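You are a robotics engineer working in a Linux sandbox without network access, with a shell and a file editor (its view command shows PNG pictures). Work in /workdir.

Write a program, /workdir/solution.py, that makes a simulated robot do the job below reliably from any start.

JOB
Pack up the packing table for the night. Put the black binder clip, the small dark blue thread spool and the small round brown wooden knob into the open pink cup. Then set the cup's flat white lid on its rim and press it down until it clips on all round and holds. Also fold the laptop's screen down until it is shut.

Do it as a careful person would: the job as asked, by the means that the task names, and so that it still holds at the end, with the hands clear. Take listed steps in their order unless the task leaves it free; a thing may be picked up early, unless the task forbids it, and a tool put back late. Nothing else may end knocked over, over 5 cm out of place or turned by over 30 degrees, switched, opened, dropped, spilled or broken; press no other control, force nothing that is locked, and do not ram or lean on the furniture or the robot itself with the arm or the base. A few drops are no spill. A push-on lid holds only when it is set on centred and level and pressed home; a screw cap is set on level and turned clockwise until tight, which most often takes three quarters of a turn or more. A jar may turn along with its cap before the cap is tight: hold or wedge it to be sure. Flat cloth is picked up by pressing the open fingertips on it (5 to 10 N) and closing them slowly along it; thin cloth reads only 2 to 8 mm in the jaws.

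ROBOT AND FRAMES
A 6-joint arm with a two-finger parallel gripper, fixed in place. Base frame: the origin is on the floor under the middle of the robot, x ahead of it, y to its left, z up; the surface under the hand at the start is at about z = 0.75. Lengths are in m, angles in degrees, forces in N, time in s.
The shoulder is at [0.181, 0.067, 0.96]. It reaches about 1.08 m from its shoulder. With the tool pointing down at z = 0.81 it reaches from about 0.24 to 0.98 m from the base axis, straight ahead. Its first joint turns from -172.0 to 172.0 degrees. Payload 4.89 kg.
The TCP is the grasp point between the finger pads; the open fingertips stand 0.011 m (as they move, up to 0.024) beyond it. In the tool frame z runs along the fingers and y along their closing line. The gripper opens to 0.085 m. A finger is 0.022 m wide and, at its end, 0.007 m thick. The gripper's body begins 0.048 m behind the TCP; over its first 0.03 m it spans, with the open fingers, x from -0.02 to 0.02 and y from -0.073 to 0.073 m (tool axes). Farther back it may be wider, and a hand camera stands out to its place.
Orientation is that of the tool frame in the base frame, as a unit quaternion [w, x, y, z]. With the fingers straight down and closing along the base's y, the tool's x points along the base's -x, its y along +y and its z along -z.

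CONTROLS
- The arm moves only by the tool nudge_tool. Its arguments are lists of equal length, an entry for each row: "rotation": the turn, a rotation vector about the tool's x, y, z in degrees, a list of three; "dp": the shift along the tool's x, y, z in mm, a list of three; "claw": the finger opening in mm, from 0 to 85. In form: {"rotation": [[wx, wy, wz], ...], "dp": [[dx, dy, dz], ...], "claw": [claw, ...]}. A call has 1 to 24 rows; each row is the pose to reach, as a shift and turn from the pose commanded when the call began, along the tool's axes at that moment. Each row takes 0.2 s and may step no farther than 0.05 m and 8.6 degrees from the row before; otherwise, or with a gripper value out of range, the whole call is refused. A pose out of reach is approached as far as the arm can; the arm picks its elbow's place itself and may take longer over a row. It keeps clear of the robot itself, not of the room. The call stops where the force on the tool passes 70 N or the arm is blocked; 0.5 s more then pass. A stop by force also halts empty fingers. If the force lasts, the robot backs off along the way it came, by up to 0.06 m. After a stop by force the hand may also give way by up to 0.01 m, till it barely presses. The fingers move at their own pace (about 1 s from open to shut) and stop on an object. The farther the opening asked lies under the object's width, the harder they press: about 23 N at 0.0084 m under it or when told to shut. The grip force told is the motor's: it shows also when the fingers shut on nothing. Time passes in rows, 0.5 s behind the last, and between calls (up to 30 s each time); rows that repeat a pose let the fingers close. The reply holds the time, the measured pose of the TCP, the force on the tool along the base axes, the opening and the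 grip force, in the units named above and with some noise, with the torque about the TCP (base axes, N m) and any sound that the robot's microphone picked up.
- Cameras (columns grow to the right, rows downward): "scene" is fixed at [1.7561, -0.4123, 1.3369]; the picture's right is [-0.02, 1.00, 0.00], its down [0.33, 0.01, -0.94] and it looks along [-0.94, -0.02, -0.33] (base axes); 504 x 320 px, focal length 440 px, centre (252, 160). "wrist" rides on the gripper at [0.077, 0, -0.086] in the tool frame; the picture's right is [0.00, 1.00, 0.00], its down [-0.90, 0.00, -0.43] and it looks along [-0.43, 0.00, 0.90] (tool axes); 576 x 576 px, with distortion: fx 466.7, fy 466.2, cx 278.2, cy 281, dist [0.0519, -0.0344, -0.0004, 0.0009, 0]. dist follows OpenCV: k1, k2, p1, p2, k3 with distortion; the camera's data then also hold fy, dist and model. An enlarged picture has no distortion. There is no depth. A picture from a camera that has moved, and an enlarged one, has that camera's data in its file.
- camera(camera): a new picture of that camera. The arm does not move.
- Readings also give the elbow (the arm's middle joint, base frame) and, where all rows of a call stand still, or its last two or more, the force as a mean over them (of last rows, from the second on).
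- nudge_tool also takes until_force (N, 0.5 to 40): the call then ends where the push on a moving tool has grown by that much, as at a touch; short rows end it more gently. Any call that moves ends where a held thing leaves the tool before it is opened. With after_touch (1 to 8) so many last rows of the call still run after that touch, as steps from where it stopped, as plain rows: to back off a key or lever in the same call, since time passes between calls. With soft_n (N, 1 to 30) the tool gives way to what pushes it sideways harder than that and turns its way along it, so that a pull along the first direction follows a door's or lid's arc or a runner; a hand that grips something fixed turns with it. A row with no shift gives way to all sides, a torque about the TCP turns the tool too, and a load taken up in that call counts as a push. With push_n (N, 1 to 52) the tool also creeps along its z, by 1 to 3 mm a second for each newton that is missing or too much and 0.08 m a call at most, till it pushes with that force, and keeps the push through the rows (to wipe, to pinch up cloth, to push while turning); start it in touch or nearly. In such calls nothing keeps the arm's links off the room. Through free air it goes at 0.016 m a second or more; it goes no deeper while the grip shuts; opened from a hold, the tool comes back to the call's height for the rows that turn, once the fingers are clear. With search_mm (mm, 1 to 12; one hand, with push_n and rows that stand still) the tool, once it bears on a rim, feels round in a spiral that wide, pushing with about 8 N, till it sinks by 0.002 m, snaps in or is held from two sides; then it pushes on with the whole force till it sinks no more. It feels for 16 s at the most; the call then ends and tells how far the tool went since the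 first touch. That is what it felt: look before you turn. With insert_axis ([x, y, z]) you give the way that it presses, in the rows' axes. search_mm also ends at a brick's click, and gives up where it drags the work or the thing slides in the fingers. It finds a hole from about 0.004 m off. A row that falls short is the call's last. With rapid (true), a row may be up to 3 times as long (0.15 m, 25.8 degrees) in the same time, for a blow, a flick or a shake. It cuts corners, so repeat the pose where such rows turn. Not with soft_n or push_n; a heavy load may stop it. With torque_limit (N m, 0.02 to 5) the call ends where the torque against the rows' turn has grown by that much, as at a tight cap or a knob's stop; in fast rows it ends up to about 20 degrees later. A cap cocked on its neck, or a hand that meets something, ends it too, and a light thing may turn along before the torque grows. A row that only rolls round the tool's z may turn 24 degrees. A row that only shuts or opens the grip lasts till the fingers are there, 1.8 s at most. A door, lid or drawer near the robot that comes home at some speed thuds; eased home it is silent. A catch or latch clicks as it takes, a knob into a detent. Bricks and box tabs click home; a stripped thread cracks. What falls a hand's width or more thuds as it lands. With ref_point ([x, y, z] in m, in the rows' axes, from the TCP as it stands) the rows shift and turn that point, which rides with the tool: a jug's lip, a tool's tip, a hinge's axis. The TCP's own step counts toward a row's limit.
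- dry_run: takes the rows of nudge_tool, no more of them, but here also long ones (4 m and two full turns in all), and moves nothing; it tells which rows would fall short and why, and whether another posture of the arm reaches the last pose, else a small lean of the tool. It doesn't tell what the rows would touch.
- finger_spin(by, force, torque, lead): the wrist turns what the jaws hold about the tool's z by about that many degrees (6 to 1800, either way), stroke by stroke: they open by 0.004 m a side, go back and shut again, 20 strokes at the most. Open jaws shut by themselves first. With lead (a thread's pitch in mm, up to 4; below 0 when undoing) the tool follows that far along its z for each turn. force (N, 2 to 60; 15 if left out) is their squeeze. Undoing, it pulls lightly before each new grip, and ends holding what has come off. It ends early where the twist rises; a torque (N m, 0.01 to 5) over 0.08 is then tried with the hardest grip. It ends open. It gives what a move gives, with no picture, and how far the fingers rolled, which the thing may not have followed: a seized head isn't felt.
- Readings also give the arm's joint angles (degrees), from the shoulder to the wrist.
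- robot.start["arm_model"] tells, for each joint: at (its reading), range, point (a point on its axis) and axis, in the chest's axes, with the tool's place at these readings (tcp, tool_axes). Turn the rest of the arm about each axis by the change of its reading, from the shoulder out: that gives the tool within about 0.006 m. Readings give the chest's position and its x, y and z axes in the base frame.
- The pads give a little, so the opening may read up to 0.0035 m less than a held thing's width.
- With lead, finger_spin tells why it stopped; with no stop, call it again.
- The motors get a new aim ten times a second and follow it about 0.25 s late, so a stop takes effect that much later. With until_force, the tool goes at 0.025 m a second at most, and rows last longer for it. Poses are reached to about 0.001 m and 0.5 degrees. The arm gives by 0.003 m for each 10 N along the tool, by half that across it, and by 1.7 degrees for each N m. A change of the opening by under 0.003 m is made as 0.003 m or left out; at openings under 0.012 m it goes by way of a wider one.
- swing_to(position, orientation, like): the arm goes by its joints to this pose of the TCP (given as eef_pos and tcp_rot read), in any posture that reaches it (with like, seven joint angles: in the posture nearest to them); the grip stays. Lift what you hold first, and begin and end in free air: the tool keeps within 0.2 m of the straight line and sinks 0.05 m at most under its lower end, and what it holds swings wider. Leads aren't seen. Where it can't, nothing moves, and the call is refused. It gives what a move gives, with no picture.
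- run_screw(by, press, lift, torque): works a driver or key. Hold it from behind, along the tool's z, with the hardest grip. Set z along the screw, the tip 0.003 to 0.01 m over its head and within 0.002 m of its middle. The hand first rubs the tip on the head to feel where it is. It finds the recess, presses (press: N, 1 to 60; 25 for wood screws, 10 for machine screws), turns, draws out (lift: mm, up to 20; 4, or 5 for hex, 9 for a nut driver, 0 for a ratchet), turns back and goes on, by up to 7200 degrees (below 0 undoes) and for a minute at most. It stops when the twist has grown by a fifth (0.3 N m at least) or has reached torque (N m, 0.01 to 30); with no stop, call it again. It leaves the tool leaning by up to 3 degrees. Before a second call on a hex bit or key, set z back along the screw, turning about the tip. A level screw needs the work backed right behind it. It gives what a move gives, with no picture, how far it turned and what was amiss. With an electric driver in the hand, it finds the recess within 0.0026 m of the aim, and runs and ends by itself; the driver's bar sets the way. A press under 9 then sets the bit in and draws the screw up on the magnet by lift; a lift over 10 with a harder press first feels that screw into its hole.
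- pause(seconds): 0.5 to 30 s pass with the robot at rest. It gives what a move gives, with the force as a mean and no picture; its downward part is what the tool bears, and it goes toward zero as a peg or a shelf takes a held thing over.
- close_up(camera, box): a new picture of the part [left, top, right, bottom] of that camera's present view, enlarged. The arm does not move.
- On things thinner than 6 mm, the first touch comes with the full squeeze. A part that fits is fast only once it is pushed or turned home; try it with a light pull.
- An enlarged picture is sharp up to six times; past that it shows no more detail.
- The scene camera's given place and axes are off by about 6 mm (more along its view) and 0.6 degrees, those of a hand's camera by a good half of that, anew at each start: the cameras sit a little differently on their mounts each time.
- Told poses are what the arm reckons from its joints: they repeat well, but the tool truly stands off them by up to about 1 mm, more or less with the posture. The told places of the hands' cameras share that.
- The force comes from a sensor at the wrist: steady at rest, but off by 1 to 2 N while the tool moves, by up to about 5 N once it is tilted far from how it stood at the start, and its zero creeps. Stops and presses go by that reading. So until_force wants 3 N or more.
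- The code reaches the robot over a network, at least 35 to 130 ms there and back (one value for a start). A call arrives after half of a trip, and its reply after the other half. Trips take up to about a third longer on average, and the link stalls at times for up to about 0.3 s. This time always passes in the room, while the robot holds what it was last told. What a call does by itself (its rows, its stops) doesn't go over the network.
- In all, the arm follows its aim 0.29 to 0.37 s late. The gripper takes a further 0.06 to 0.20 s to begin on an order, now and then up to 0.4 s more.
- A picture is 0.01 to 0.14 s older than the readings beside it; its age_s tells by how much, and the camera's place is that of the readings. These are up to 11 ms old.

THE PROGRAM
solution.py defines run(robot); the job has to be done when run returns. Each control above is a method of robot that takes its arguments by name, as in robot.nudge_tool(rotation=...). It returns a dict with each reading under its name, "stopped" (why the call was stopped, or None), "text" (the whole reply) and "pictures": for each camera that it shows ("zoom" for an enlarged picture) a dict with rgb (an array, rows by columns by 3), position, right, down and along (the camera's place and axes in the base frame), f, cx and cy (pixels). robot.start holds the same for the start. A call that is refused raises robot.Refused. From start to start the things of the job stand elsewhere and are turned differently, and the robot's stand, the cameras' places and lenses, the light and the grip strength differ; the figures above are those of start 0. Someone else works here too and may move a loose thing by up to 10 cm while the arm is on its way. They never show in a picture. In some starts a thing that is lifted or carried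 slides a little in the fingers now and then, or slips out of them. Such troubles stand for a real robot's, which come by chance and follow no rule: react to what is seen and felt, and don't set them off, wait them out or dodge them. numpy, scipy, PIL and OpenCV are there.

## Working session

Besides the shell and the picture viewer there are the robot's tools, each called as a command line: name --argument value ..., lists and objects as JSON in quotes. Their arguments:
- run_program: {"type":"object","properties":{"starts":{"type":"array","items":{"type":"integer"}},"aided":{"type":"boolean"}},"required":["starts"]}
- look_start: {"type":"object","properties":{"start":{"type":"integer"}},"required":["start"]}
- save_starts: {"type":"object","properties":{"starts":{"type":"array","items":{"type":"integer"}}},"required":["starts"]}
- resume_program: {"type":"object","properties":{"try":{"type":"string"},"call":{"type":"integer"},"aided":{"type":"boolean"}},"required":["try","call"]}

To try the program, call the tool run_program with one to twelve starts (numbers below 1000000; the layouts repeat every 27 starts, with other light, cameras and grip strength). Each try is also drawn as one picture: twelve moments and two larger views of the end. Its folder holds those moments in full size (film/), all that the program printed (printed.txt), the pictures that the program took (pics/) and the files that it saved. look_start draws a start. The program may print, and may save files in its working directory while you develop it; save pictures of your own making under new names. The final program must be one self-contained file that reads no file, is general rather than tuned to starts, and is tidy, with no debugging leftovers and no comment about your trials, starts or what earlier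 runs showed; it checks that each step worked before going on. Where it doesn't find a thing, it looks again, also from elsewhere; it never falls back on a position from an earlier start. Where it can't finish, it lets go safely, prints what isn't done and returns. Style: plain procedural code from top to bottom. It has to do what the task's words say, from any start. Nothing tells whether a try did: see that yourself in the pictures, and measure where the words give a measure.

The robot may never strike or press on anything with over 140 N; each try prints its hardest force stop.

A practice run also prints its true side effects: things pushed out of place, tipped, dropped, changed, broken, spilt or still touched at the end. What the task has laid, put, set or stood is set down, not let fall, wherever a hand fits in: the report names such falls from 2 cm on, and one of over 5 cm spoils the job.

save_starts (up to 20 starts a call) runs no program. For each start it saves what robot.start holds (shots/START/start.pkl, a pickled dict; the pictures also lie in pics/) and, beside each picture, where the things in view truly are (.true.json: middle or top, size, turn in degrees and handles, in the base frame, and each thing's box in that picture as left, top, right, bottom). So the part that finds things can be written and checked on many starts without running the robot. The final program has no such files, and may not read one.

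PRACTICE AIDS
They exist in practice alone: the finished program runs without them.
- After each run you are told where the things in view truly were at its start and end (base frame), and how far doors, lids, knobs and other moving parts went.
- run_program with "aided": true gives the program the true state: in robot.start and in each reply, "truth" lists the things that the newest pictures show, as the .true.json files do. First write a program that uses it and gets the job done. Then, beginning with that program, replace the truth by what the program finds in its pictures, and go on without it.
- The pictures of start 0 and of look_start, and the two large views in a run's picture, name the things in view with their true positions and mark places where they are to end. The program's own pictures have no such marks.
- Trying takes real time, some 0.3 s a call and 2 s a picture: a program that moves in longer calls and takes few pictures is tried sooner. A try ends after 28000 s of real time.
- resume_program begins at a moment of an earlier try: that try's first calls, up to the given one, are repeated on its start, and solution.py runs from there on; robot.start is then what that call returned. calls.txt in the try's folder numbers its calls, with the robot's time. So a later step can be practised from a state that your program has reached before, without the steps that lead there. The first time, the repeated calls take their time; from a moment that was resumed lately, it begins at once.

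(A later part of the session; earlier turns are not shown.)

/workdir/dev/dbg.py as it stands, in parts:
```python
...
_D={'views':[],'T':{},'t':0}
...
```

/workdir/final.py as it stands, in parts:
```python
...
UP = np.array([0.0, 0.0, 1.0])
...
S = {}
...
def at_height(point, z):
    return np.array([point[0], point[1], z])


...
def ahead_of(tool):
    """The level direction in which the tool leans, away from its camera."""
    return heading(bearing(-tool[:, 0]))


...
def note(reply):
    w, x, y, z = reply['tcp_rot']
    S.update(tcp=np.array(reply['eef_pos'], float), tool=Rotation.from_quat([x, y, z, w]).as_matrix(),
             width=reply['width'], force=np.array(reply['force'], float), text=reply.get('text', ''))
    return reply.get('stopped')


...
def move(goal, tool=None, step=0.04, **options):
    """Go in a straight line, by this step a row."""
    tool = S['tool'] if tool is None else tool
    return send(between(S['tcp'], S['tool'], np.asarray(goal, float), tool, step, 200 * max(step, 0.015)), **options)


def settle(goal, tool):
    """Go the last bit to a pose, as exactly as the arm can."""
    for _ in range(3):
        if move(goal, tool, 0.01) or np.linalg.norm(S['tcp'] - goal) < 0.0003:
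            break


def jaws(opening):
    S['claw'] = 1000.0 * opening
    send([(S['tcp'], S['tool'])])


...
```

```bash
cd /workdir && cat src/d_move.py src/e_items.py
```

```text
# ------------------------------------------------------------------ moving

def note(reply):
    w, x, y, z = reply['tcp_rot']
    S.update(tcp=np.array(reply['eef_pos'], float), tool=Rotation.from_quat([x, y, z, w]).as_matrix(),
             width=reply['width'], force=np.array(reply['force'], float), text=reply.get('text', ''))
    return reply.get('stopped')


def between(start, start_tool, goal, goal_tool, step, turn):
    """Poses along a straight line; the wrist turns the way that keeps it within its range."""
    angles = Rotation.from_matrix([tool @ np.diag([-1.0, 1.0, -1.0]) for tool in (start_tool, goal_tool)])
    first, last = angles.as_euler('ZYX', degrees=True) * [1, -1, 1]
    first[0], last[0] = (first[0] + 225) % 360 - 225, (last[0] + 225) % 360 - 225
    count = int(np.ceil(max(np.linalg.norm(goal - start) / step, np.abs(last - first).sum() / turn, 1)))
    return [(start + (goal - start) * k / count, tool_axes(*(first + (last - first) * k / count)))
            for k in range(1, count + 1)]


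def send(poses, **options):
    """Go through the poses. Returns why the arm stopped early, or None."""
    for first in range(0, len(poses), 24):
        tcp, tool, rows = S['tcp'], S['tool'], poses[first:first + 24]
        stopped = note(S['robot'].nudge_tool(
            rotation=[Rotation.from_matrix(tool.T @ axes).as_rotvec(degrees=True).tolist() for _, axes in rows],
            dp=[(1000 * tool.T @ (point - tcp)).tolist() for point, _ in rows],
            claw=[S['claw']] * len(rows), **options))
        if stopped:
            return stopped
    return None


def move(goal, tool=None, step=0.04, **options):
    """Go in a straight line, by this step a row."""
    tool = S['tool'] if tool is None else tool
    return send(between(S['tcp'], S['tool'], np.asarray(goal, float), tool, step, 200 * max(step, 0.015)), **options)


def settle(goal, tool):
    """Go the last bit to a pose, as exactly as the arm can."""
    for _ in range(3):
        if move(goal, tool, 0.01) or np.linalg.norm(S['tcp'] - goal) < 0.0003:
            break


def jaws(opening):
    S['claw'] = 1000.0 * opening
    send([(S['tcp'], S['tool'])])


def wrist_joints(tcps, tool):
    """For each place of the TCP: the three joints behind the hand, and whether the arm reaches there."""
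    outer = tcps - 0.242 * tool[:, 2]
    x, y = (outer - SHOULDER)[:, :2].T
    turn = np.arctan2(y, x) - np.arcsin(0.134 / np.maximum(np.hypot(x, y), 0.2))
    side = np.column_stack([-np.sin(turn), np.cos(turn), np.zeros(len(turn))])
    forward = np.cross(tool[:, 2], side)
    middle = outer - 0.1 * forward / np.linalg.norm(forward, axis=1, keepdims=True)
    inner = middle - 0.134 * side
    reached = (np.hypot(x, y) > 0.2) & (np.linalg.norm(inner - SHOULDER, axis=1) < 0.805)
    return np.stack([outer, middle, inner], axis=1), reached


def hand_shape(width):
    """Balls (x, y, z, radius) in the tool's frame that outline the hand."""
    tip, half = tip_length(width), width / 2
    edge = [(half, tip), (half + 0.007, tip), (half + 0.0135, tip - 0.006), (half + 0.0135, tip - 0.036),
            (half + 0.031, tip - 0.043), (0.07, -0.075), (0.07, -0.095)]
    outline = np.vstack([np.linspace(a, b, 3)[:-1] for a, b in zip(edge, edge[1:])])
    balls = [(x, side * y, z, 0) for x in (-0.011, 0.011) for side in (-1, 1) for y, z in outline]
    balls += [(0, y, -0.068, 0.02) for y in (-0.04, 0, 0.04)]
    balls += [(0, 0, z, 0.043) for z in (-0.11, -0.14, -0.17, -0.2)]
    balls += [(x, 0, -0.102, 0.026) for x in (-0.035, 0.05, 0.08)]
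    return np.array(balls)


def laptop_gaps(points):
    """How far each point is from the laptop's base and screen."""
    gap = np.ones(len(points))
    for angle in () if S['laptop'] is None else (0, S['laptop'][3]):
        yaw = S['laptop'][2]
        axes = np.column_stack([heading(yaw + 90), screen_way(yaw, angle), screen_way(yaw, angle + 90)])
        local = (points - at_height(S['laptop'], HINGE_Z)) @ axes - [0, LAPTOP_D / 2, 0]
        gap = np.minimum(gap, np.max(np.abs(local) - [LAPTOP_W / 2, LAPTOP_D / 2, 0.005], axis=1))
    return gap


def gaps(points, ignore=()):
    """How far each point is from the laptop, the known things and the other things on the table."""
    cells = np.clip((points[:, :2] - MAP_LOW) / MAP_CELL, 0, np.array(S['room'].shape) - 1).astype(int)
    room = S['room'][cells[:, 0], cells[:, 1]]
    gap = np.maximum(room, points[:, 2] - TABLE_Z - np.clip(0.085 - 2 * room, 0.085, 0.25))
    for name, place in S['at'].items():
        if name not in ignore:
            beside = np.linalg.norm(points[:, :2] - place[:2], axis=1) - RADIUS[name]
            gap = np.minimum(gap, np.maximum(beside, points[:, 2] - TABLE_Z - HEIGHT[name]))
    return np.minimum(gap, laptop_gaps(points))


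def trouble(tcps, tool, shape, margin, ignore=()):
    """For each place of the TCP: by how much the hand lacks its margin of room. Out of reach counts as 1."""
    tcps = np.asarray(tcps)
    joints, reached = wrist_joints(tcps, tool)
    points = np.concatenate([tcps[:, None] + shape[:, :3] @ tool.T, joints], axis=1)
    gap = gaps(points.reshape(-1, 3), ignore).reshape(len(tcps), -1) - np.append(shape[:, 3], [0.065] * 3)
    gap = gap.min(axis=1)
    return np.maximum(margin - gap, 0) + 4 * np.maximum(0.004 - gap, 0) + ~reached


def carrying_risk(places):
    """A load goes low and away from the table's edge, but above the rim wherever the cup may stand by now."""
    near_cup = np.linalg.norm((places - S['at']['cup'])[:, :2], axis=1) < 0.15 if 'cup' in S['at'] else False
    return (25 * (places[:, 2] - TABLE_Z) + 40 * np.maximum(S['front_edge'] + 0.09 - places[:, 0], 0)
            + 200 * near_cup * np.maximum(RIM_Z + 0.05 - places[:, 2], 0))


def route(goal, tool, load):
    """Poses along the straight line, bent in x and z in the cheapest way that leaves the hand room."""
    start = S['tcp']
    shape = np.vstack([hand_shape(max(S['width'], S['claw'] / 1000)), *load])
    line = between(start, S['tool'], goal, tool, 0.02 if len(load) else 0.033, 8)
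    line = [(start, S['tool'])] * 10 + line + [(goal, tool)] * 10
    bends = 0.02 * np.array([(x, 0, z) for x in range(-12, 5) for z in range(-6, 13)])
    changes = bends[:, None] - bends
    straight = np.linalg.norm(bends, axis=1).argmin()
    total, sources = np.where(np.arange(len(bends)) == straight, 0, np.inf), []
    for (before, _), (point, axes) in zip(line, line[1:]):
        places = point + bends
        rate = 1 + 1000 * trouble(places, axes, shape, 0.025) + (carrying_risk(places) if len(load) else 0)
        rate[places[:, 2] < min(start[2], goal[2]) - 0.001] = np.inf
        costs = total + rate[:, None] * (np.linalg.norm(changes + point - before, axis=2) + 0.005)
        costs[np.abs(changes).max(axis=2) > 0.03] = np.inf
        sources.append(costs.argmin(axis=1))
        total = costs.min(axis=1)
    picks = [straight]
    for source in sources[::-1]:
        picks.insert(0, source[picks[0]])
    points = np.array([point for point, _ in line]) + bends[picks]
    points[1:-1] = (points[:-2] + 2 * points[1:-1] + points[2:]) / 4
    return [(points[k], line[k][1]) for k in range(1, len(line))
            if np.linalg.norm(points[k] - points[k - 1]) > 1e-6 or line[k][1] is not line[k - 1][1]]


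def travel(goal, tool, load=()):
    """Go round or over what stands in the way, with a load that is given as balls."""
    return send(route(goal, tool, load))


# ----------------------------------------------------------------- looking

def look():
    """A picture from the hand's camera, once the arm stands still."""
    send([(S['tcp'], S['tool'])])
    return make_view(S['robot'].camera(camera='wrist')['pictures']['wrist'], S['tcp'], S['tool'], S['width'])


def look_from(x, y, z, yaw, lean):
    S['claw'] = 85.0
    travel(np.array([x, y, z]), tool_axes(yaw, lean))
    return look()


def remember(name, sighting):
    S['at'][name] = at_height(sighting[1], TABLE_Z)
    if name == 'clip':
        S['clip_yaw'] = sighting[2]


def believe(name, sightings):
    """Note the place that the sightings agree on best. Returns whether there is one."""
    sure = [sighting for sighting in sightings if sighting[0] > SURE[name]]
    if sure:
        remember(name, max(sure, key=lambda one: 4 * one[0] + sum(
            other[0] for other in sure if apart(one[1], other[1]) < 0.012)))
    return bool(sure)


def follow(view, name):
    """Whether the view shows the thing near its last place; if so, its new place is noted."""
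    for sighting in spot(view, name):
        shift = apart(sighting[1], S['at'][name])
        if sighting[0] > SURE[name] - (0.2 if shift < 0.012 else 0) and shift < 0.16:
            remember(name, sighting)
            return True
    return False


def front_edge(views):
    """The x at which the table begins."""
    grid = plan_grid(MAP_LOW, MAP_HIGH, MAP_CELL, TABLE_Z)
    light = np.any([sample(view['open'] & (view['bright'] > -0.45), project(view, grid)) for view in views], axis=0)
    return grid[np.argmax(light.mean(axis=1) > 0.5), 0, 0]


def map_table(views):
    """For each spot of the table: how far it is from anything that is no part of the job."""
    grid = plan_grid(MAP_LOW, MAP_HIGH, MAP_CELL, TABLE_Z)
    clear = grid[..., 0] < S['front_edge'] + 0.015
    for view in views:
        cup = cv2.dilate(colour_mask(view, 'cup').astype(np.uint8), np.ones((9, 9), np.uint8))
        clear |= sample(view['open'] & (table_like(view) | (view['bright'] > 0) | cup), project(view, grid)) > 0
    for name, place in S['at'].items():
        clear |= np.linalg.norm(grid - place, axis=2) < RADIUS[name] + 0.018
    if S['laptop'] is not None:
        local = grid - at_height(S['laptop'], TABLE_Z)
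        clear |= ((np.abs(local @ heading(S['laptop'][2]) - 0.04) < LAPTOP_D - 0.02)
                  & (np.abs(local @ heading(S['laptop'][2] + 90)) < LAPTOP_W / 2 + 0.025))
    clear = cv2.medianBlur(clear.astype(np.uint8), 5)
    outside, inside = (cv2.distanceTransform(mask, cv2.DIST_L2, 5) for mask in (clear, 1 - clear))
    S['room'] = MAP_CELL * (outside - inside - 0.5)


def survey():
    """Look over the whole table, calibrate the camera and find the things."""
    views = [look_from(*station) for station in STATIONS]
    if not calibrate(views[3:]):
        print('The camera could not be calibrated on the table.')
    views = [mounted(view, S['mount']) for view in views]
    S['front_edge'] = front_edge(views)
    S['laptop'] = laptop_in(views[2])
    if S['laptop'] is None:
        find_laptop()
    for name in RADIUS:
        believe(name, [sighting for view in views for sighting in spot(view, name)])
    map_table(views)


def search(name, last=None):
    """Look for a thing that is not where it was: first above its last place, then all over the table."""
    stations = list(MORE_STATIONS + STATIONS[:5])
    last = S['at'].pop(name, last)
    if last is not None:
        yaw = bearing(last - SHOULDER)
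        stations.sort(key=lambda station: apart(station, last))
        stations = [(*(last - 0.06 * heading(yaw))[:2], 1.06, yaw + turn, 0) for turn in (0, -50)] + stations
    sightings = []
    for station in stations:
        sightings += spot(look_from(*station), name)
        if any(sighting[0] > SURE[name] + 0.1 for sighting in sightings):
            break
    return believe(name, sightings)


def close_look(name, plan):
    """Bring the hand to the pose that plan() gives and see the thing from there, following it if it has moved.

    Returns the view, or None if the thing is not to be found.
    """
    for _ in range(6):
        if name not in S['at'] and not search(name):
            return None
        before = S['at'][name]
        S['claw'] = 85.0
        travel(*plan())
        view = look()
        shifted = 0.0
        for other in list(S['at']):
            old = S['at'][other]
            if follow(view, other):
                shifted = max(shifted, apart(old, S['at'][other]))
        if S['at'][name] is before:
            if not search(name):
                return None
        elif shifted < 0.012:
            return view
    return None


# ------------------------------------------------- small things into the cup

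def grasp_point(name, tool):
    """Where the TCP goes for the pads to take the upper part of the thing."""
    place = S['at'][name] + (0.002 * heading(S['clip_yaw']) if name == 'clip' else 0)
    slant = 0.011 * abs(tool[2, 0]) + 0.037 * abs(tool[2, 1])
    pads = max(0.006 if name in S['fallen'] else GRIP_HEIGHT[name], 0.003 + slant) + 0.006 * abs(tool[2, 2])
    return at_height(place, TABLE_Z + pads) - (tip_length(0.03) - 0.006) * tool[:, 2]


def plan_grasp(name):
    """The pose above the thing from which the fingers can come down on it with most room."""
    outward = bearing(S['at'][name] - SHOULDER)
    yaws = np.arange(-165, 76, 15) if name != 'clip' else S['clip_yaw'] + np.arange(-540, 181, 180)
    shape = hand_shape(OPENING)
    # The clip is taken with the lean that the hand needs at the cup, so that it lands flat there.
    best_lean = lean_of(plan_release()) if name == 'clip' else 0

    def cost(option):
        yaw, lean, roll = option
        tool = tool_axes(*option)
        way = grasp_point(name, tool) - np.outer([0, 0.03, 0.07, HOVER], tool[:, 2])
        return (1000 * trouble(way, tool, shape, 0.018, [name]).sum()
                + 0.3 * abs(lean - best_lean) + abs(roll) + 0.04 * abs(yaw - outward))

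    tool = tool_axes(*min(product([yaw for yaw in yaws if -165 <= yaw <= 75],
                                  (0, 10, 20, 30, 40, -10, -20), (0, -15, 15)), key=cost))
    return grasp_point(name, tool) - HOVER * tool[:, 2], tool


def holding():
    return 0.008 < S['width'] < OPENING - 0.003


def pick(name):
    """Take the thing and lift it a little. Returns whether it is in the hand."""
    tool = S['tool']
    if name == 'clip':
        twist = (S['clip_yaw'] - bearing(np.cross(tool[:, 1], UP)) + 90) % 180 - 90
        tool = Rotation.from_euler('z', twist, degrees=True).as_matrix() @ tool
        S['handles_ahead'] = -np.sign(heading(S['clip_yaw']) @ tool[:, 0])
    point = grasp_point(name, tool)
    S['claw'] = 1000 * OPENING
    move(point - 0.07 * tool[:, 2], tool, 0.02)
    if move(point, tool, 0.005, until_force=4):
        move(S['tcp'] - 0.003 * tool[:, 2])
    if np.linalg.norm(S['tcp'] - point) < 0.016:
        jaws(0)
        if holding():
            move(point - 0.03 * tool[:, 2], tool, 0.015)
    if holding() and S['claw'] == 0:
        return True
    jaws(OPENING)
    move(point - HOVER * tool[:, 2], tool, 0.02)
    return False


def release_point(tool, offset, depth=1.0):
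    """Where the TCP goes for the fingertips to be this deep in the cup and this far ahead, as far as they fit."""
    lean = np.radians(lean_of(tool))
    depth = min(depth, 0.039 * np.cos(lean) - 0.011 * np.sin(lean))
    offset = max(offset, depth * np.tan(lean) - 0.016)
    return at_height(S['at']['cup'], RIM_Z - depth) + offset * ahead_of(tool) - tip_length(0.03) * tool[:, 2]


def plan_release():
    """The most upright tool that reaches into the cup."""
    outward = bearing(S['at']['cup'] - SHOULDER)

    def cost(option):
        tool = tool_axes(outward + option[0], option[1])
        way = release_point(tool, 0.012) + np.outer([0, 0.07, 0.14], UP)
        return 1000 * trouble(way, tool, hand_shape(0.04), 0.015, ['cup']).sum() + option[1] + 0.05 * abs(option[0])

    turn, lean = min(product(range(-60, 61, 15), range(0, 41, 2)), key=cost)
    return tool_axes(outward + turn, lean)


def above_cup(rise):
    tool = plan_release()
    return release_point(tool, 0) + rise * UP, tool


def carry_to_cup(load):
    """Bring the load above the cup. Returns whether it is there and the cup is seen below it."""
    for _ in range(3):
        before = S['at']['cup']
        travel(*above_cup(0.075), load)
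        if not holding():
            return False
        if follow(look(), 'cup') and apart(before, S['at']['cup']) < 0.01:
            return holding()
        if S['at']['cup'] is before:
            move(S['tcp'] + 0.14 * UP - 0.03 * ahead_of(S['tool']), None, 0.02)
            if not holding() or not follow(look(), 'cup'):
                return False
    return False


def lower_into_cup(tool, offset, force, least):
    """Lower the load till it touches, let go if the fingertips are at least this deep, and come out.

    Returns how deep they came.
    """
    top = release_point(tool, offset, -0.022)
    move(top, tool, 0.01)
    if holding() and move(release_point(tool, offset), tool, 0.004, until_force=force) and holding():
        move(S['tcp'] + 0.001 * UP)
    depth = top[2] - 0.022 - S['tcp'][2]
    if holding() and depth > least:
        jaws(S['width'] + 0.008)
    move(top + 0.008 * UP, tool, 0.012)
    return depth


def release_in_cup(name):
    """Find a spot in the cup where the thing lies under the rim. Returns whether it was let go of there."""
    tool, depths = S['tool'], {}
    for offset in np.multiply(CUP_SPOTS[name], S['handles_ahead'] if name == 'clip' else 1):
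        if S['claw'] == 0 and holding():
            depths[offset] = lower_into_cup(tool, offset, 3, 0.017)
    if S['claw'] == 0 and holding() and name != 'clip':
        # The things inside stand in the way everywhere: ease them aside where they are lowest.
        lower_into_cup(tool, max(depths, key=depths.get), 7, 0.004)
    return S['claw'] > 0


def put_down(load):
    """Set what the hand holds on the nearest free spot of the table."""
    tool, shape = S['tool'], np.vstack([hand_shape(0.085), *load])
    spots = plan_grid(S['tcp'] - 0.3, S['tcp'] + 0.3, 0.02, TABLE_Z + 0.04).reshape(-1, 3)
    spots = spots[spots[:, 0] > S['front_edge'] + 0.08]
    spot = spots[np.argmin(10 * trouble(spots, tool, shape, 0.07) + np.linalg.norm(spots - S['tcp'], axis=1))]
    travel(spot + 0.03 * UP, tool, load)
    move(at_height(spot, TABLE_Z), tool, 0.004, until_force=3)
    jaws(min(S['width'] + 0.02, 0.085))
    move(spot + 0.08 * UP, tool, 0.02)


def lies_in_cup(name):
    view = close_look('cup', lambda: above_cup(0.14))
    return view is not None and shows_in_cup(view, name)


def pack(name):
    """Put the thing into the cup. Returns whether it is there."""
    for _ in range(8):
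        if 'cup' not in S['at'] and not search('cup') or close_look(name, lambda: plan_grasp(name)) is None:
            break
        if not pick(name):
            continue
        del S['at'][name]
        load = [(x, 0, 0.026, 0.016) for x in ([0, -0.03 * S['handles_ahead']] if name == 'clip' else [0])]
        released = carry_to_cup(load) and release_in_cup(name)
        if S['claw'] == 0 and holding():
            put_down(load)
            S['at'][name] = at_height(S['tcp'], TABLE_Z)
            search('cup')
            continue
        last = S['tcp']
        move(last - 0.04 * S['tool'][:, 2])
        S['fallen'].add(name)
        if apart(last, S['at']['cup']) < 0.1 and lies_in_cup(name):
            return True
        if not search(name, last):
            # It may lie hidden under the others.
            return released or 'cup' in S['at'] and lies_in_cup(name)
    return 'cup' in S['at'] and lies_in_cup(name)
```

```bash
cd /workdir && cat src/f_lid.py src/g_laptop.py src/z_run.py; cat dev/build.sh dev/dbg.py dev/x_rel.py dev/off.py
```

```text
# ----------------------------------------------------------------- the lid

def lid_grip_point(tool, short, centre):
    """Where the TCP goes for the fingers' front corners to stand this much short of the lid's middle."""
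    corner = centre - short * ahead_of(tool) + LID_PINCH * UP
    return corner - tool @ [-0.011, 0, 0.011]


def held_lid(points):
    """Points of the held lid, given from the middle of its lower edge, in the tool's frame."""
    tool = tool_axes(0, LID_LEAN)
    return (points + np.array([LID_AHEAD, 0, -lid_grip_point(tool, 0, np.zeros(3))[2]])) @ tool


def seat_point(tool):
    """Where the TCP goes for the held lid's near edge to lie level with the rim and just outside it."""
    return at_height(S['at']['cup'], RIM_Z) - LID_R * ahead_of(tool) - tool @ held_lid([-LID_R, 0, 0])


def plan_seat():
    """The most upright tool that can set the lid on the cup, near edge first."""
    outward = bearing(S['at']['cup'] - SHOULDER)

    def cost(option):
        tool = tool_axes(*option)
        way = seat_point(tool) + np.outer([0, 0.03], UP)
        return (1000 * trouble(way, tool, hand_shape(0.085), 0.02, ['cup', 'lid']).sum()
                + option[1] + 0.05 * abs(option[0] - outward))

    return tool_axes(*min(product(outward + np.arange(-60, 61, 10), LID_LEAN + np.arange(4, 25, 2)), key=cost))


def above_seat():
    tool = plan_seat()
    return seat_point(tool) + 0.06 * UP, tool


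def plan_lid_grip(facet):
    """The pose above the lid from which the fingers can take it by its edge, with room for it to slide."""
    seat_yaw = bearing(ahead_of(plan_seat()))

    def cost(yaw):
        tool = tool_axes(yaw, LID_LEAN)
        way = [lid_grip_point(tool, short, S['at']['lid']) + rise * UP
               for short, rise in ((0.019, 0), (0.032, 0), (0.032, 0.05), (0.032, HOVER))]
        slid = S['at']['lid'] + 0.025 * heading(yaw)
        return (1000 * trouble(way, tool, hand_shape(0.085), 0.018, ['lid']).sum()
                + 500 * max(0.005 - gaps(slid + LID_R * circle(16), ['lid']).min(), 0)
                + 500 * max(S['front_edge'] + LID_R - slid[0], 0) + 0.05 * abs(yaw - seat_yaw))

    tool = tool_axes(min(np.arange(-157.5, 60, LID_FACET) + facet % LID_FACET, key=cost), LID_LEAN)
    return lid_grip_point(tool, 0.03, S['at']['lid']) + HOVER * UP, tool


def holding_lid():
    return S['claw'] < 85 and S['width'] > 0.081


def let_go_of_lid():
    jaws(0.085)
    move(S['tcp'] - 0.008 * ahead_of(S['tool']), None, 0.004)
    move(S['tcp'] + 0.06 * UP, None, 0.02)


def pick_lid():
    """The lid is wider than the jaws: slide them on to its near side and pinch it there."""
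    tool = S['tool']
    start = lid_grip_point(tool, 0.03, S['at']['lid'])
    move(start + 0.016 * UP, tool, 0.02)
    if not move(start + 0.003 * UP, tool, 0.004, until_force=4):
        settle(start, tool)
        move(lid_grip_point(tool, 0.019, S['at']['lid']), tool, 0.002)
        jaws(0.077)
        if holding_lid():
            move(S['tcp'] + 0.02 * UP, tool, 0.01)
    if not holding_lid():
        let_go_of_lid()
    return holding_lid()


def seat_lid():
    """Carry the lid over the cup, hook its near edge over the rim and slide it forward into its seat."""
    tool = plan_seat()
    seat, ahead, cup = seat_point(tool), ahead_of(tool), S['at']['cup']
    load = [(*point, 0.005) for point in held_lid((LID_R - 0.005) * circle(12) + 0.005 * UP)]
    beside = 0.125 * heading(bearing(S['at'].pop('lid') - cup))
    travel(seat + beside + 0.012 * UP, tool, load)
    if holding_lid():
        move(seat - 0.004 * ahead + 0.012 * UP, tool, 0.025)
    if holding_lid() and not cup_below(look()):
        put_down(load)
    if holding_lid():
        # The chord in the jaws shortens as the lid creeps forward.
        seat = seat - max(0.085 - S['width'] - 0.0004, 0) / 0.8 * ahead
        settle(seat - 0.004 * ahead + 0.004 * UP, tool)
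        move(seat - 0.004 * ahead - 0.006 * UP, tool, 0.001, until_force=3)
        print('sunk %.4f' % (seat[2] - S['tcp'][2]))
    if holding_lid():
        move(at_height(seat + 0.002 * ahead, S['tcp'][2] + 0.0003), tool, 0.001)
    S['at']['lid'] = at_height(S['tcp'] + LID_AHEAD * ahead_of(S['tool']), TABLE_Z)
    let_go_of_lid()


def fingertip_tool(places):
    """The most upright tool whose shut fingertips reach these places at the cup."""
    outward = bearing(S['at']['cup'] - SHOULDER)

    def cost(option):
        tool = tool_axes(*option)
        way = np.vstack([places, places + 0.04 * UP]) - tip_length(0) * tool[:, 2]
        return (1000 * trouble(way, tool, hand_shape(0), 0.015, ['cup', 'lid']).sum()
                + option[1] + 0.05 * abs(option[0] - outward))

    return tool_axes(*min(product(outward + np.arange(-60, 61, 15), range(0, 45, 4)), key=cost))


def shut_fingers_at(point, tool):
    S['claw'] = 0.0
    travel(point, tool)
    jaws(0)


def nudge_lid(lid):
    """Push a lid that lies askew from its low side, till its skirt meets the rim."""
    axes = lid_axes(lid)
    offset = at_height(lid, TABLE_Z) - S['at']['cup']
    low = heading(bearing(offset + 0.1 * axes[:, 2]))
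    edge = lid[:3] + axes @ (LID_R * low + 0.004 * UP)
    length = max(offset @ low, 0.0015) + 0.002
    tool = fingertip_tool(np.array([edge + 0.025 * low, edge - length * low]))
    corners = np.array([(x, y, tip_length(0) - 0.007) for x in (-0.011, 0.011) for y in (-0.0135, 0.0135)]) @ tool.T
    touch = edge - corners[np.argmin(corners @ low)]
    shut_fingers_at(at_height(touch + 0.012 * low, RIM_Z + 0.06), tool)
    if not move(touch + 0.012 * low, tool, 0.005, until_force=4):
        move(at_height(touch - length * low, touch[2] + 0.5 * (RIM_Z - 0.001 - edge[2])), tool, 0.0015, until_force=5)
    move(S['tcp'] + 0.006 * low, tool, 0.003)
    move(S['tcp'] + 0.05 * UP, tool, 0.02)


def press_lid():
    """Press the lid's middle with the shut fingers. Returns whether it was heard to clip on."""
    top = at_height(S['at']['cup'], RIM_Z + LID_H)
    tool = fingertip_tool(top[None])
    top = top - tool @ [0.011 * min(abs(tool[2, 0]) / 0.05, 1), 0, tip_length(0)]
    shut_fingers_at(top + 0.025 * UP, tool)
    free = S['force'][2]
    touched = move(top - 0.009 * UP, tool, 0.002, until_force=4)
    for _ in range(14 if touched else 0):
        if 'heard: snap' in S['text'] or S['force'][2] - free > 55 or S['tcp'][2] < top[2] - 0.012:
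            break
        send([(S['tcp'] - 0.002 * UP, S['tool'])])
    snapped = 'heard: snap' in S['text']
    print('pressed %.4f %.0f' % (S['tcp'][2] - top[2], S['force'][2] - free))
    move(top + 0.04 * UP, tool, 0.015)
    return snapped


def fetch_lid():
    """Take the lid from the table and lay it on the cup. Returns False if it cannot be had."""
    for attempt in range(15):
        # The skirt has flats, and only a pinch across two of them holds.
        twist = LID_FACET / 4 * (0, 0, 1, -1, 2)[attempt % 5]
        if close_look('lid', lambda: plan_lid_grip(S['facet'] + twist)) is None:
            return False
        if pick_lid():
            seat_lid()
            S['facet'] = bearing(ahead_of(S['tool']))
            return True
    return False


def close_cup():
    """Lay the lid on the cup and press it home. Returns whether it has clipped on and lies level."""
    snapped, presses = False, 0
    for _ in range(14):
        S['claw'] = 85.0
        travel(*above_seat())
        view = look()
        lid = lid_on_rim(view)
        print('lid', lid if lid is None else np.round(np.append(1000 * (lid[:3] - S['at']['cup']), np.degrees(lid[3:])), 1))
        if lid is None:
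            before, snapped, presses = S['at']['cup'], False, 0
            if not (follow(view, 'cup') and apart(before, S['at']['cup']) < 0.01 or close_look('cup', above_seat)):
                return False
            if not fetch_lid():
                return False
        elif np.hypot(*lid[3:]) > np.radians(1.5) or lid[2] > RIM_Z - 0.002:
            nudge_lid(lid)
        elif snapped or presses == 3:
            return snapped
        else:
            S['at']['cup'] = at_height(lid, TABLE_Z)
            snapped, presses = press_lid(), presses + 1
    return False


# -------------------------------------------------------------- the laptop

def on_screen(angle, radius, along):
    """The point of the screen's plane that lies this far from the hinge and this far left of its middle."""
    yaw = S['laptop'][2]
    return at_height(S['laptop'], HINGE_Z) + along * heading(yaw + 90) + radius * screen_way(yaw, angle)


def pinch_pose(angle, radius, twist=0):
    """The fingers across the screen's top edge, twisted about their tips in the sense that shuts it."""
    way, side = screen_way(S['laptop'][2], angle - twist), heading(S['laptop'][2] + 90)
    return on_screen(angle, radius, 0.11) + tip_length(0.006) * way, np.column_stack([side, np.cross(side, way), -way])


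def twisted_pinch(angle, radius):
    """The most twisted pinch that the arm reaches at this angle, or None."""
    for twist in range(PINCH_TWIST, -1, -1):
        tcp, tool = pinch_pose(angle, radius, twist)
        if wrist_joints(tcp[None], tool)[1][0]:
            return tcp, tool
    return None


def swing_screen():
    """Pinch the screen and turn it most of the way down. Returns whether it stayed in the fingers.

    A push on the upright screen would slide the whole laptop, so the twisted hand turns the stiff hinge.
    """
    angle, radius = S['laptop'][3], PINCH_RADIUS
    S['claw'] = 45.0
    if travel(*pinch_pose(angle, 0.27)) or move(*pinch_pose(angle, radius), 0.01, until_force=6):
        move(*pinch_pose(angle, 0.27), 0.02)
        return False
    send([(S['tcp'], S['tool'])] * 2)
    free = S['force']
    jaws(0)
    held = 0.003 < S['width'] < 0.012 and not move(*pinch_pose(angle, radius, PINCH_TWIST), 0.015)
    while held:
        arc = [a for a in angle - np.arange(2, 13, 2) if a > 52 and twisted_pinch(a, radius)]
        if not arc:
            break
        held = not send([twisted_pinch(a, radius) for a in arc]) and S['width'] > 0.003
        angle = arc[-1]
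        # Keep the push towards the hinge light; once the screen leans forward, it steadies the base.
        push = (S['force'] - free) @ screen_way(S['laptop'][2], angle)
        radius += np.clip(0.0003 * (push - (8 if angle < 85 else 0)), -0.003, 0.003)
    S['laptop'][3] = angle
    move(*pinch_pose(angle, radius), 0.015)
    jaws(0.045)
    move(*pinch_pose(angle, 0.25, -25), 0.012)
    return held


def push_screen():
    """Push the screen's back down with the shut fingers. Returns whether it is felt to lie on the keys."""
    tool, first = tool_axes(S['laptop'][2], 15), S['laptop'][3] + 15
    corner = tool @ [0.011, 0, tip_length(0)]
    S['claw'] = 0.0
    travel(on_screen(first, 0.2, 0.03) - corner, tool)
    send([(on_screen(a, 0.17 + 0.03 * a / first, 0.03) - corner, tool) for a in np.arange(first - 3, 7, -3)])
    shut = False
    for _ in range(3):
        touched = move(on_screen(-3, 0.17, 0.03) - corner, tool, 0.001, until_force=15)
        shut = bool(touched) and (S['tcp'] + corner)[2] < HINGE_Z + 0.007
        if shut or S['force'][2] > 35:
            break
    move(S['tcp'] + 0.15 * UP)
    return shut


def find_laptop():
    """Look for the open laptop from above its keys. Returns whether it is seen."""
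    x, y, z, yaw, lean = STATIONS[2]
    for dx, dy in ((0, 0), (0.04, 0.08), (0.02, -0.08), (-0.06, 0)):
        laptop = laptop_in(look_from(x + dx, y + dy, z, yaw, lean))
        if laptop is not None:
            S['laptop'] = laptop
            return True
    return False


def shut_laptop():
    """Returns whether the laptop is shut."""
    for _ in range(3):
        if not find_laptop() and (S['laptop'] is None or S['laptop'][3] > 85):
            return False
        if S['laptop'][3] < 85 or swing_screen():
            if push_screen():
                S['laptop'][3] = 0
                return True
    return False


# ------------------------------------------------------------------ the job

def clear_hand():
    """Set down whatever the fingers still hold and lift them clear."""
    if holding_lid() or S['claw'] == 0 and S['width'] > 0.02:
        put_down([(0, 0, 0.026, 0.016)])
    jaws(max(S['claw'] / 1000, 0.045))
    move(at_height(S['tcp'], max(S['tcp'][2], TABLE_Z + 0.2)))


def run(robot):
    S.clear()
    S.update(robot=robot, claw=85.0, mount=np.zeros(8), at={}, fallen=set(), laptop=None,
             room=np.ones((1, 1)), handles_ahead=1, facet=LID_FACET / 2)
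    note(robot.start)
    S['camera_place'] = S['tool'].T @ (np.array(robot.start['pictures']['wrist']['position']) - S['tcp'])
    done = dict.fromkeys(('clip in the cup', 'spool in the cup', 'knob in the cup', 'lid on', 'laptop shut'), False)
    try:
        survey()
        for name in ('clip', 'spool', 'knob'):
            done[name + ' in the cup'] = pack(name)
        if sum(done.values()) == 3:
            done['lid on'] = close_cup()
        done['laptop shut'] = shut_laptop()
    except robot.Refused as refusal:
        print('The robot refused a move:', refusal)
    try:
        clear_hand()
    except robot.Refused as refusal:
        print('The hand could not be taken clear:', refusal)
    left = [step for step in done if not done[step]]
    print('Not done: ' + ', '.join(left) if left else 'The table is packed up.')
cd /workdir; cat src/*.py > final.py; if [ "$1" = final ]; then cp final.py solution.py; else cat final.py dev/dbg.py $1 > solution.py; fi; python -m pyflakes solution.py 2>/dev/null; python -c "import solution"


# ---- debug wrapper (development only)
import pickle, time as _time
_N={'clip':'binder clip','spool':'thread spool','knob':'drawer knob','cup':'dessert cup','lid':'lid'}
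_D={'views':[],'T':{},'t':0}
class _Spy:
    def __init__(s,r): s._r=r; s.start=r.start; s.Refused=r.Refused; s.n=0
    def __getattr__(s,k):
        f=getattr(s._r,k)
        def g(**kw):
            r=f(**kw); s.n+=1; _D['t']=r.get('time',_D['t'])
            if k=='camera':
                _D['T'].update({t['name']:t for t in r.get('truth') or []})
                _D['views'].append(dict(tag=_D.get('tag'),n=s.n,pic=r['pictures'][kw['camera']],p=S['tcp'],R=S['tool'],w=S['width'],truth=r.get('truth') or [],mount=S['mount'],place=S['camera_place'],at=dict(S['at']),cast=S.get('cast'),held=S.get('lid_held')))
            else:
                h=[l for l in r['text'].split('\n') if l.startswith('heard')]
                if h or (r['stopped'] and ('until_force' not in kw or 'asked' not in r['stopped'] or _D.get('tag') in ('pick','release_in_cup','pick_lid','swing_screen'))):
                    print('  !',s.n,_D.get('tag'),(r['stopped'] or '')[:40],h or '',np.round(r['eef_pos'],4).tolist(),'w',r['width'])
            return r
        return g
def _tr(n):
    t=_D['T'].get(_N[n]); return t and np.array(t['centre'])
def _wrap(name,after=None):
    f=globals().get(name)
    if f is None: return
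    def g(*a,**k):
        old=_D.get('tag'); _D['tag']=name; _D['arg']=a
        try: r=f(*a,**k)
        finally: _D['tag']=old
        if after: after(a,r)
        return r
    globals()[name]=g
def _ang():
    return np.round(Rotation.from_matrix(S['tool']@np.diag([-1.,1,-1])).as_euler('ZYX',degrees=True)*[1,-1,1]).astype(int).tolist()
def _say(tag): return lambda a,r: print(' ',S['robot'].n,tag,*[x for x in a if isinstance(x,str)],r if r is None or isinstance(r,(bool,np.bool_,float,str)) else 'ok',_ang(),'w',S['width'])
_wrap('survey',lambda a,r: print('found',*['%s:%s'%(n,'?' if _tr(n) is None else '%.0f'%(1000*apart(p,_tr(n)))) for n,p in S['at'].items()],S['laptop'] is not None))
_wrap('close_look')
for _n in ('search','put_down'): _wrap(_n,_say(_n))
for _n in ('pick','release_in_cup','pick_lid','press_lid','nudge_lid','swing_screen'): _wrap(_n,_say(_n))
for _n in ('carry_to_cup','seat_lid','push_screen','close_cup'): _wrap(_n)
_run=run
def run(robot):
    t0=_time.process_time()
    try: _run(_Spy(robot))
    finally:
        pickle.dump(_D['views'],open('data.pkl','wb')); print('t',_D['t'],'cpu %.0f'%(_time.process_time()-t0),'calls',S['robot'].n,'pics',len(_D['views']))
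def _lid(tag):
    r=S['robot']._r.camera(camera='wrist'); T={t['name']:t for t in r['truth']}
    L=T['lid']; c=np.array(T['dessert cup']['centre']); d=np.array(L['centre'])-at_height(c,0.75); a=ahead_of(S['tool'])
    print(tag,'ahead %.0f side %.0f z %.0f'%(1000*d@a,1000*d@np.cross(UP,a),1000*d[2]),'tilt',L['tilt'],'yaw',L['yaw'],'cup',c[:2],'w',S['width'])
def _run(robot):
    S.clear()
    S.update(robot=robot, claw=77.0, mount=np.zeros(8), at={}, fallen=set(), laptop=None, room=np.ones((1, 1)), handles_ahead=1,camera_place=0)
    note(robot.start); _lid('start')
    jaws(0.085); _lid('open')
    move(S['tcp'] - 0.008 * ahead_of(S['tool']), None, 0.004); _lid('back')
    move(S['tcp'] + 0.01 * UP, None, 0.02); _lid('up1')
    move(S['tcp'] + 0.05 * UP, None, 0.02); _lid('up2')
import sys, time; sys.path.insert(0,'/workdir/dev')
from data import *
for f in sorted(glob.glob('/workdir/src/*.py')): exec(compile(open(f).read(),f,'exec'))
np.set_printoptions(precision=2,suppress=True,linewidth=200)
CLIP_PROFILE=((-0.010,0),(-0.008,0.016),(0.005,0.0125),(0.010,0.002))
def tip_length(w): return np.sqrt(0.0575**2-(0.037-(0.0853-w)/2)**2)-0.033
NAMES={'clip':'binder clip','spool':'thread spool','knob':'drawer knob','cup':'dessert cup','lid':'lid'}
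def views_of(s,cal=False):
    d=load(s); S.clear(); S['fallen']=set(); S['front_edge']=0; S['laptop']=None; S['camera_place']=np.array([.077,0,-.086]); S['mount']=np.zeros(8) if cal else pickle.load(open('/workdir/dev/mounts8.pkl','rb'))[s]
    V=[make_view(x['pic'],x['p'],x['R'],x['w']) for x in d]
    T={}
    for x in d:
        for t in x['truth']: T.setdefault(t['name'],t)
    for x,v in zip(d,V):
        T=dict(T,**{t['name']:t for t in x['truth']}); v['T']=T; v['rgb']=x['pic']['rgb']; v['tag']=x['tag']
    return V
def true_pos(v,n):
    t=v['T'][NAMES[n]]; c=np.array(t['centre'])
    if n=='clip': c=c-0.015*heading(t['yaw']+90)
    return c
def run_views(name):
    d=pickle.load(open(glob.glob('/workdir/runs/%s/**/data.pkl'%name,recursive=True)[0],'rb'))
    S.clear(); S.update(front_edge=0,camera_place=d[-1]['place'],mount=d[-1]['mount'],fallen=set(),laptop=None,room=np.ones((1,1))); V=[]; T={}
    for x in d:
        v=make_view(x['pic'],x['p'],x['R'],x['w']); T=dict(T,**{t['name']:t for t in x['truth']})
        v.update(T=T,rgb=x['pic']['rgb'],tag=x['tag'],n=x['n'],p=x['p'],R=x['R'],w=x['w'],at=x['at'],held=x.get('held')); V.append(v)
    return V
def lab(v,im=None):
    im=(v['rgb'] if im is None else im).copy(); cv2.putText(im,'%d %s'%(v['n'],v['tag']),(5,25),0,0.8,(255,255,0),2); return im
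```

resume_program --try "024_start33" --call 108 --aided true

```text
start 33: the program ran to its end; ended at 199 s after 9 calls; force stops 0; side effects: none; picture: runs/025_start33/film.png
truly, at the start (base frame, m): binder clip middle [0.342, 0.047, 0.758], turned -93.0 degrees; dessert cup middle [0.521, -0.749, 0.785], turned 19.0 degrees; thread spool middle [0.503, -0.094, 0.765], turned -170.0 degrees; drawer knob middle [0.405, -0.74, 0.762], turned 149.0 degrees; laptop lid middle [0.557, -0.387, 0.853], turned to 128.0 degrees (shut 0.0, open 135.0); snap press lever middle [0.801, 0.17, 1.1], turned to -0.0 degrees (shut 0.0, open 55.0); swing tag middle [0.65, 0.034, 0.75], turned -92.0 degrees; snap press ram middle [0.83, 0.17, 0.888], slid to -0.0 (shut 0.0, open 0.06); swing tag middle [0.65, -0.028, 0.75], turned -91.0 degrees; snap stud middle [0.663, 0.143, 0.755], turned 180.0 degrees; swing tag middle [0.65, -0.09, 0.75], turned -85.0 degrees; tag punch lever middle [0.879, -0.02, 0.886], turned to -0.0 degrees (shut 0.0, open 48.0); snap stud middle [0.697, 0.143, 0.755], turned 180.0 degrees; snap stud middle [0.663, 0.177, 0.755], turned 180.0 degrees; stud dish middle [0.68, 0.16, 0.756], turned 180.0 degrees; snap stud middle [0.697, 0.177, 0.755], turned 180.0 degrees
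truly, at the end (base frame, m): dessert cup middle [0.524, -0.751, 0.785], turned 21.0 degrees; laptop lid middle [0.557, -0.387, 0.853], turned to 128.0 degrees (shut 0.0, open 135.0); lid middle [0.504, -0.745, 0.822], turned -176.0 degrees; crumpled tissue middle [0.672, -0.685, 0.77], turned -160.0 degrees; snack wrapper middle [0.69, -0.802, 0.775], turned -180.0 degrees; bag of keys middle [0.4, -0.951, 0.79], turned 180.0 degrees; bits tray middle [0.4, -0.95, 0.775], turned -180.0 degrees; paper tray middle [0.63, -0.94, 0.787], turned -180.0 degrees; order pad middle [0.612, -0.985, 0.831], turned -180.0 degrees; order pad middle [0.642, -0.972, 0.806], turned -180.0 degrees; order pad middle [0.62, -1.012, 0.864], turned -180.0 degrees; order pad middle [0.646, -0.999, 0.849], turned -180.0 degrees; paper cup middle [0.86, -0.68, 0.798], turned -180.0 degrees; laptop middle [0.73, -0.35, 0.757], turned 102.0 degrees
truly, parts that move: laptop lid turns from 0 (shut) to 135 (open) degrees: 128 at the start, 128 to 128 on the way, 128 at the end; snap press lever turns from 0 (shut) to 55 (open) degrees: -0 at the start, -0 to -0 on the way, -0 at the end; snap press ram slides from 0 (shut) to 60 (open) mm: -0 at the start, -0 to -0 on the way, -0 at the end; tag punch lever turns from 0 (shut) to 48 (open) degrees: -0 at the start, -0 to -0 on the way, -0 at the end
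start ahead -16 side -14 z 81 tilt 28 yaw -174.0 cup [ 0.524 -0.751] w 0.0781
open ahead -17 side -12 z 72 tilt 11 yaw -171.0 cup [ 0.524 -0.751] w 0.0847
back ahead -16 side -14 z 72 tilt 9 yaw -176.0 cup [ 0.524 -0.751] w 0.0847
up1 ahead -16 side -14 z 72 tilt 9 yaw -176.0 cup [ 0.524 -0.751] w 0.0847
up2 ahead -16 side -14 z 72 tilt 9 yaw -176.0 cup [ 0.524 -0.751] w 0.0847
t 198.8 cpu 0 calls 4 pics 0
```

```bash
cd /workdir && ls runs/024_start33 && sed -n 95,115p runs/024_start33/calls.txt | cut -c1-400; cat runs/024_start33/printed.txt | tail -40
```

```text
calls.txt
data.pkl
film
film.png
pics
printed.txt
solution.py
95 172.7 s nudge_tool
96 173.8 s nudge_tool
97 175.8 s nudge_tool
98 177.2 s nudge_tool
99 178.7 s nudge_tool
100 181.6 s nudge_tool
101 183.6 s nudge_tool
102 184.6 s nudge_tool
103 184.8 s camera
104 185.9 s nudge_tool
105 186.9 s nudge_tool
106 187.9 s nudge_tool
107 191.3 s nudge_tool
108 193.3 s nudge_tool
109 194.6 s nudge_tool
110 195.8 s nudge_tool
111 197.4 s nudge_tool
112 199.1 s nudge_tool
113 200.1 s nudge_tool
114 200.2 s camera
115 202.4 s nudge_tool
found spool:3 knob:1 cup:2 lid:1 True
  28 search clip True [-90, 0, 0] w 0.0851
  35 pick clip True [-4, 0, 0] w 0.0319
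  43 release_in_cup clip True [-58, 2, 0] w 0.0401
  54 pick spool True [-15, 0, 0] w 0.0256
  62 release_in_cup spool True [-59, 2, 0] w 0.0336
  73 pick knob True [-45, 0, 0] w 0.0268
  ! 78 release_in_cup stopped in row 16: the force on the tool  [0.5126, -0.7366, 0.8049] w 0.0268
  81 release_in_cup knob True [-58, 2, 0] w 0.0355
lid None
  99 pick_lid True [-56, 8, 0] w 0.0847
sunk 0.0048
lid [-10.5  -5.6  60.5  -0.7  -3. ]
  120 nudge_lid None [-58, 0, 0] w 0.0
lid [ 6.6 -9.6 60.6 -0.5  0.4]
  ! 137 press_lid  ['heard: snap'] [0.5292, -0.7601, 0.8455] w 0.0
pressed -0.0071 25
  138 press_lid True [-58, 0, 0] w 0.0
lid [-5.2  7.9 62.5 -0.1  0.3]
  159 swing_screen True [-77, 0, -12] w 0.0448
The table is packed up.
t 304.2 cpu 14 calls 166 pics 25
```

```bash
cd /workdir && cat > dev/x_rel.py <<'EOF'
def _lid(tag):
    r=S['robot']._r.camera(camera='wrist'); T={t['name']:t for t in r['truth']}
    L=T['lid']; c=np.array(T['dessert cup']['centre']) if 'dessert cup' in T else _D['c']; _D['c']=c; d=np.array(L['centre'])-at_height(c,0.75); a=ahead_of(S['tool'])
    e=np.array(L['centre'])-S['tcp']
    print(tag,'ahead %.0f side %.0f z %.0f'%(1000*d@a,1000*d@np.cross(UP,a),1000*d[2]),'| in hand %.0f %.0f %.0f'%(1000*e@a,1000*e@np.cross(UP,a),1000*e[2]),'tilt',L['tilt'],'yaw',L['yaw'],'cup',c[:2],'w',S['width'],'F',S['force'],'z %.4f'%S['tcp'][2])
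def _run(robot):
    S.clear()
    S.update(robot=robot, claw=77.0, mount=np.zeros(8), at={}, fallen=set(), laptop=None, room=np.ones((1, 1)), handles_ahead=1,camera_place=0)
    note(robot.start); _lid('start')
    tool=S['tool']; ahead=ahead_of(tool); seat=S['tcp']+0.004*ahead-0.012*UP
    seat = seat - max(0.085 - S['width'] - 0.0004, 0) / 0.8 * ahead
    settle(seat - 0.004 * ahead + 0.004 * UP, tool); _lid('settled')
    move(seat - 0.004 * ahead - 0.006 * UP, tool, 0.001, until_force=3); _lid('down')
    p=S['tcp']
    for k in (2,4,6):
        move(at_height(seat + (k-4)*0.001 * ahead, p[2] + 0.0003), tool, 0.001); _lid('slide')
    jaws(0.085); _lid('open')
EOF
sh dev/build.sh dev/x_rel.py
```

```text
(no output)
```

resume_program --try "024_start33" --call 102 --aided true

```text
start 33: the program ran to its end; ended at 198 s after 15 calls; force stops 0; side effects: none; picture: runs/026_start33/film.png
truly, at the start (base frame, m): binder clip middle [0.342, 0.047, 0.758], turned -93.0 degrees; dessert cup middle [0.521, -0.749, 0.785], turned 19.0 degrees; thread spool middle [0.503, -0.094, 0.765], turned -170.0 degrees; drawer knob middle [0.405, -0.74, 0.762], turned 149.0 degrees; laptop lid middle [0.557, -0.387, 0.853], turned to 128.0 degrees (shut 0.0, open 135.0); snap press lever middle [0.801, 0.17, 1.1], turned to -0.0 degrees (shut 0.0, open 55.0); swing tag middle [0.65, 0.034, 0.75], turned -92.0 degrees; snap press ram middle [0.83, 0.17, 0.888], slid to -0.0 (shut 0.0, open 0.06); swing tag middle [0.65, -0.028, 0.75], turned -91.0 degrees; snap stud middle [0.663, 0.143, 0.755], turned 180.0 degrees; swing tag middle [0.65, -0.09, 0.75], turned -85.0 degrees; tag punch lever middle [0.879, -0.02, 0.886], turned to -0.0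 degrees (shut 0.0, open 48.0); snap stud middle [0.697, 0.143, 0.755], turned 180.0 degrees; snap stud middle [0.663, 0.177, 0.755], turned 180.0 degrees; stud dish middle [0.68, 0.16, 0.756], turned 180.0 degrees; snap stud middle [0.697, 0.177, 0.755], turned 180.0 degrees
truly, at the end (base frame, m): dessert cup middle [0.522, -0.75, 0.785], turned 19.0 degrees; laptop lid middle [0.557, -0.387, 0.853], turned to 128.0 degrees (shut 0.0, open 135.0); lid middle [0.523, -0.751, 0.819], turned 178.0 degrees; crumpled tissue middle [0.672, -0.685, 0.77], turned -160.0 degrees; snack wrapper middle [0.69, -0.802, 0.775], turned -180.0 degrees; bag of keys middle [0.4, -0.951, 0.79], turned 180.0 degrees; paper tray middle [0.63, -0.94, 0.787], turned -180.0 degrees; bits tray middle [0.4, -0.95, 0.775], turned -180.0 degrees; order pad middle [0.612, -0.985, 0.831], turned -180.0 degrees; order pad middle [0.642, -0.972, 0.806], turned -180.0 degrees; order pad middle [0.646, -0.999, 0.849], turned -180.0 degrees; order pad middle [0.62, -1.012, 0.864], turned -180.0 degrees; paper cup middle [0.86, -0.68, 0.798], turned -180.0 degrees; laptop middle [0.73, -0.35, 0.757], turned 102.0 degrees
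truly, parts that move: laptop lid turns from 0 (shut) to 135 (open) degrees: 128 at the start, 128 to 128 on the way, 128 at the end; snap press lever turns from 0 (shut) to 55 (open) degrees: -0 at the start, -0 to -0 on the way, -0 at the end; snap press ram slides from 0 (shut) to 60 (open) mm: -0 at the start, -0 to -0 on the way, -0 at the end; tag punch lever turns from 0 (shut) to 48 (open) degrees: -0 at the start, -0 to -0 on the way, -0 at the end
start ahead -4 side 0 z 88 | in hand 37 -0 -9 tilt 4 yaw 178.0 cup [ 0.521 -0.749] w 0.0847 F [ 0.7 -0.1  0.4] z 0.8471
settled ahead -4 side 0 z 80 | in hand 37 -0 -9 tilt 4 yaw 178.0 cup [ 0.521 -0.749] w 0.0847 F [ 0.2 -0.2 -0.2] z 0.8392
down ahead -4 side 0 z 73 | in hand 37 -0 -7 tilt 7 yaw 178.0 cup [ 0.521 -0.749] w 0.0844 F [ 0.6 -0.1  1.3] z 0.8303
slide ahead -2 side 0 z 73 | in hand 37 -0 -8 tilt 6 yaw 178.0 cup [ 0.521 -0.749] w 0.0844 F [-0.1 -0.5  1.4] z 0.8307
slide ahead -1 side -1 z 73 | in hand 37 -1 -8 tilt 6 yaw 178.0 cup [ 0.521 -0.749] w 0.0844 F [ 0.2 -0.2  0.2] z 0.8311
slide ahead 1 side 1 z 72 | in hand 37 0 -9 tilt 6 yaw 178.0 cup [ 0.521 -0.75 ] w 0.0844 F [-1.6  1.1  2.1] z 0.8306
open ahead 1 side 0 z 69 | in hand 37 -0 -11 tilt 0 yaw 178.0 cup [ 0.522 -0.75 ] w 0.0851 F [ 0.6 -0.7  0. ] z 0.8299
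t 198.1 cpu 0 calls 8 pics 0
```

```bash
cd /workdir && cat > dev/x_rel2.py <<'EOF'
exec(open('/workdir/dev/x_rel.py').read().split('def _run')[0]) if False else None
EOF
python - <<'EOF'
s=open('/workdir/dev/x_rel.py').read().split('def _run')[0]
open('/workdir/dev/x_rel2.py','w').write(s+'''def _run(robot):
    S.clear()
    S.update(robot=robot, claw=77.0, mount=np.zeros(8), at={}, fallen=set(), laptop=None, room=np.ones((1, 1)), handles_ahead=1,camera_place=0)
    note(robot.start); _lid('start'); print(S['text'])
    tool=S['tool']; ahead=ahead_of(tool); p=S['tcp']
    for k in (1,2,3,4,5,6):
        move(p+k*0.001*ahead+0.0003*UP, tool, 0.001); _lid('slide')
    jaws(0.085); _lid('open')
''')
EOF
sh dev/build.sh dev/x_rel2.py
```

```text
(no output)
```

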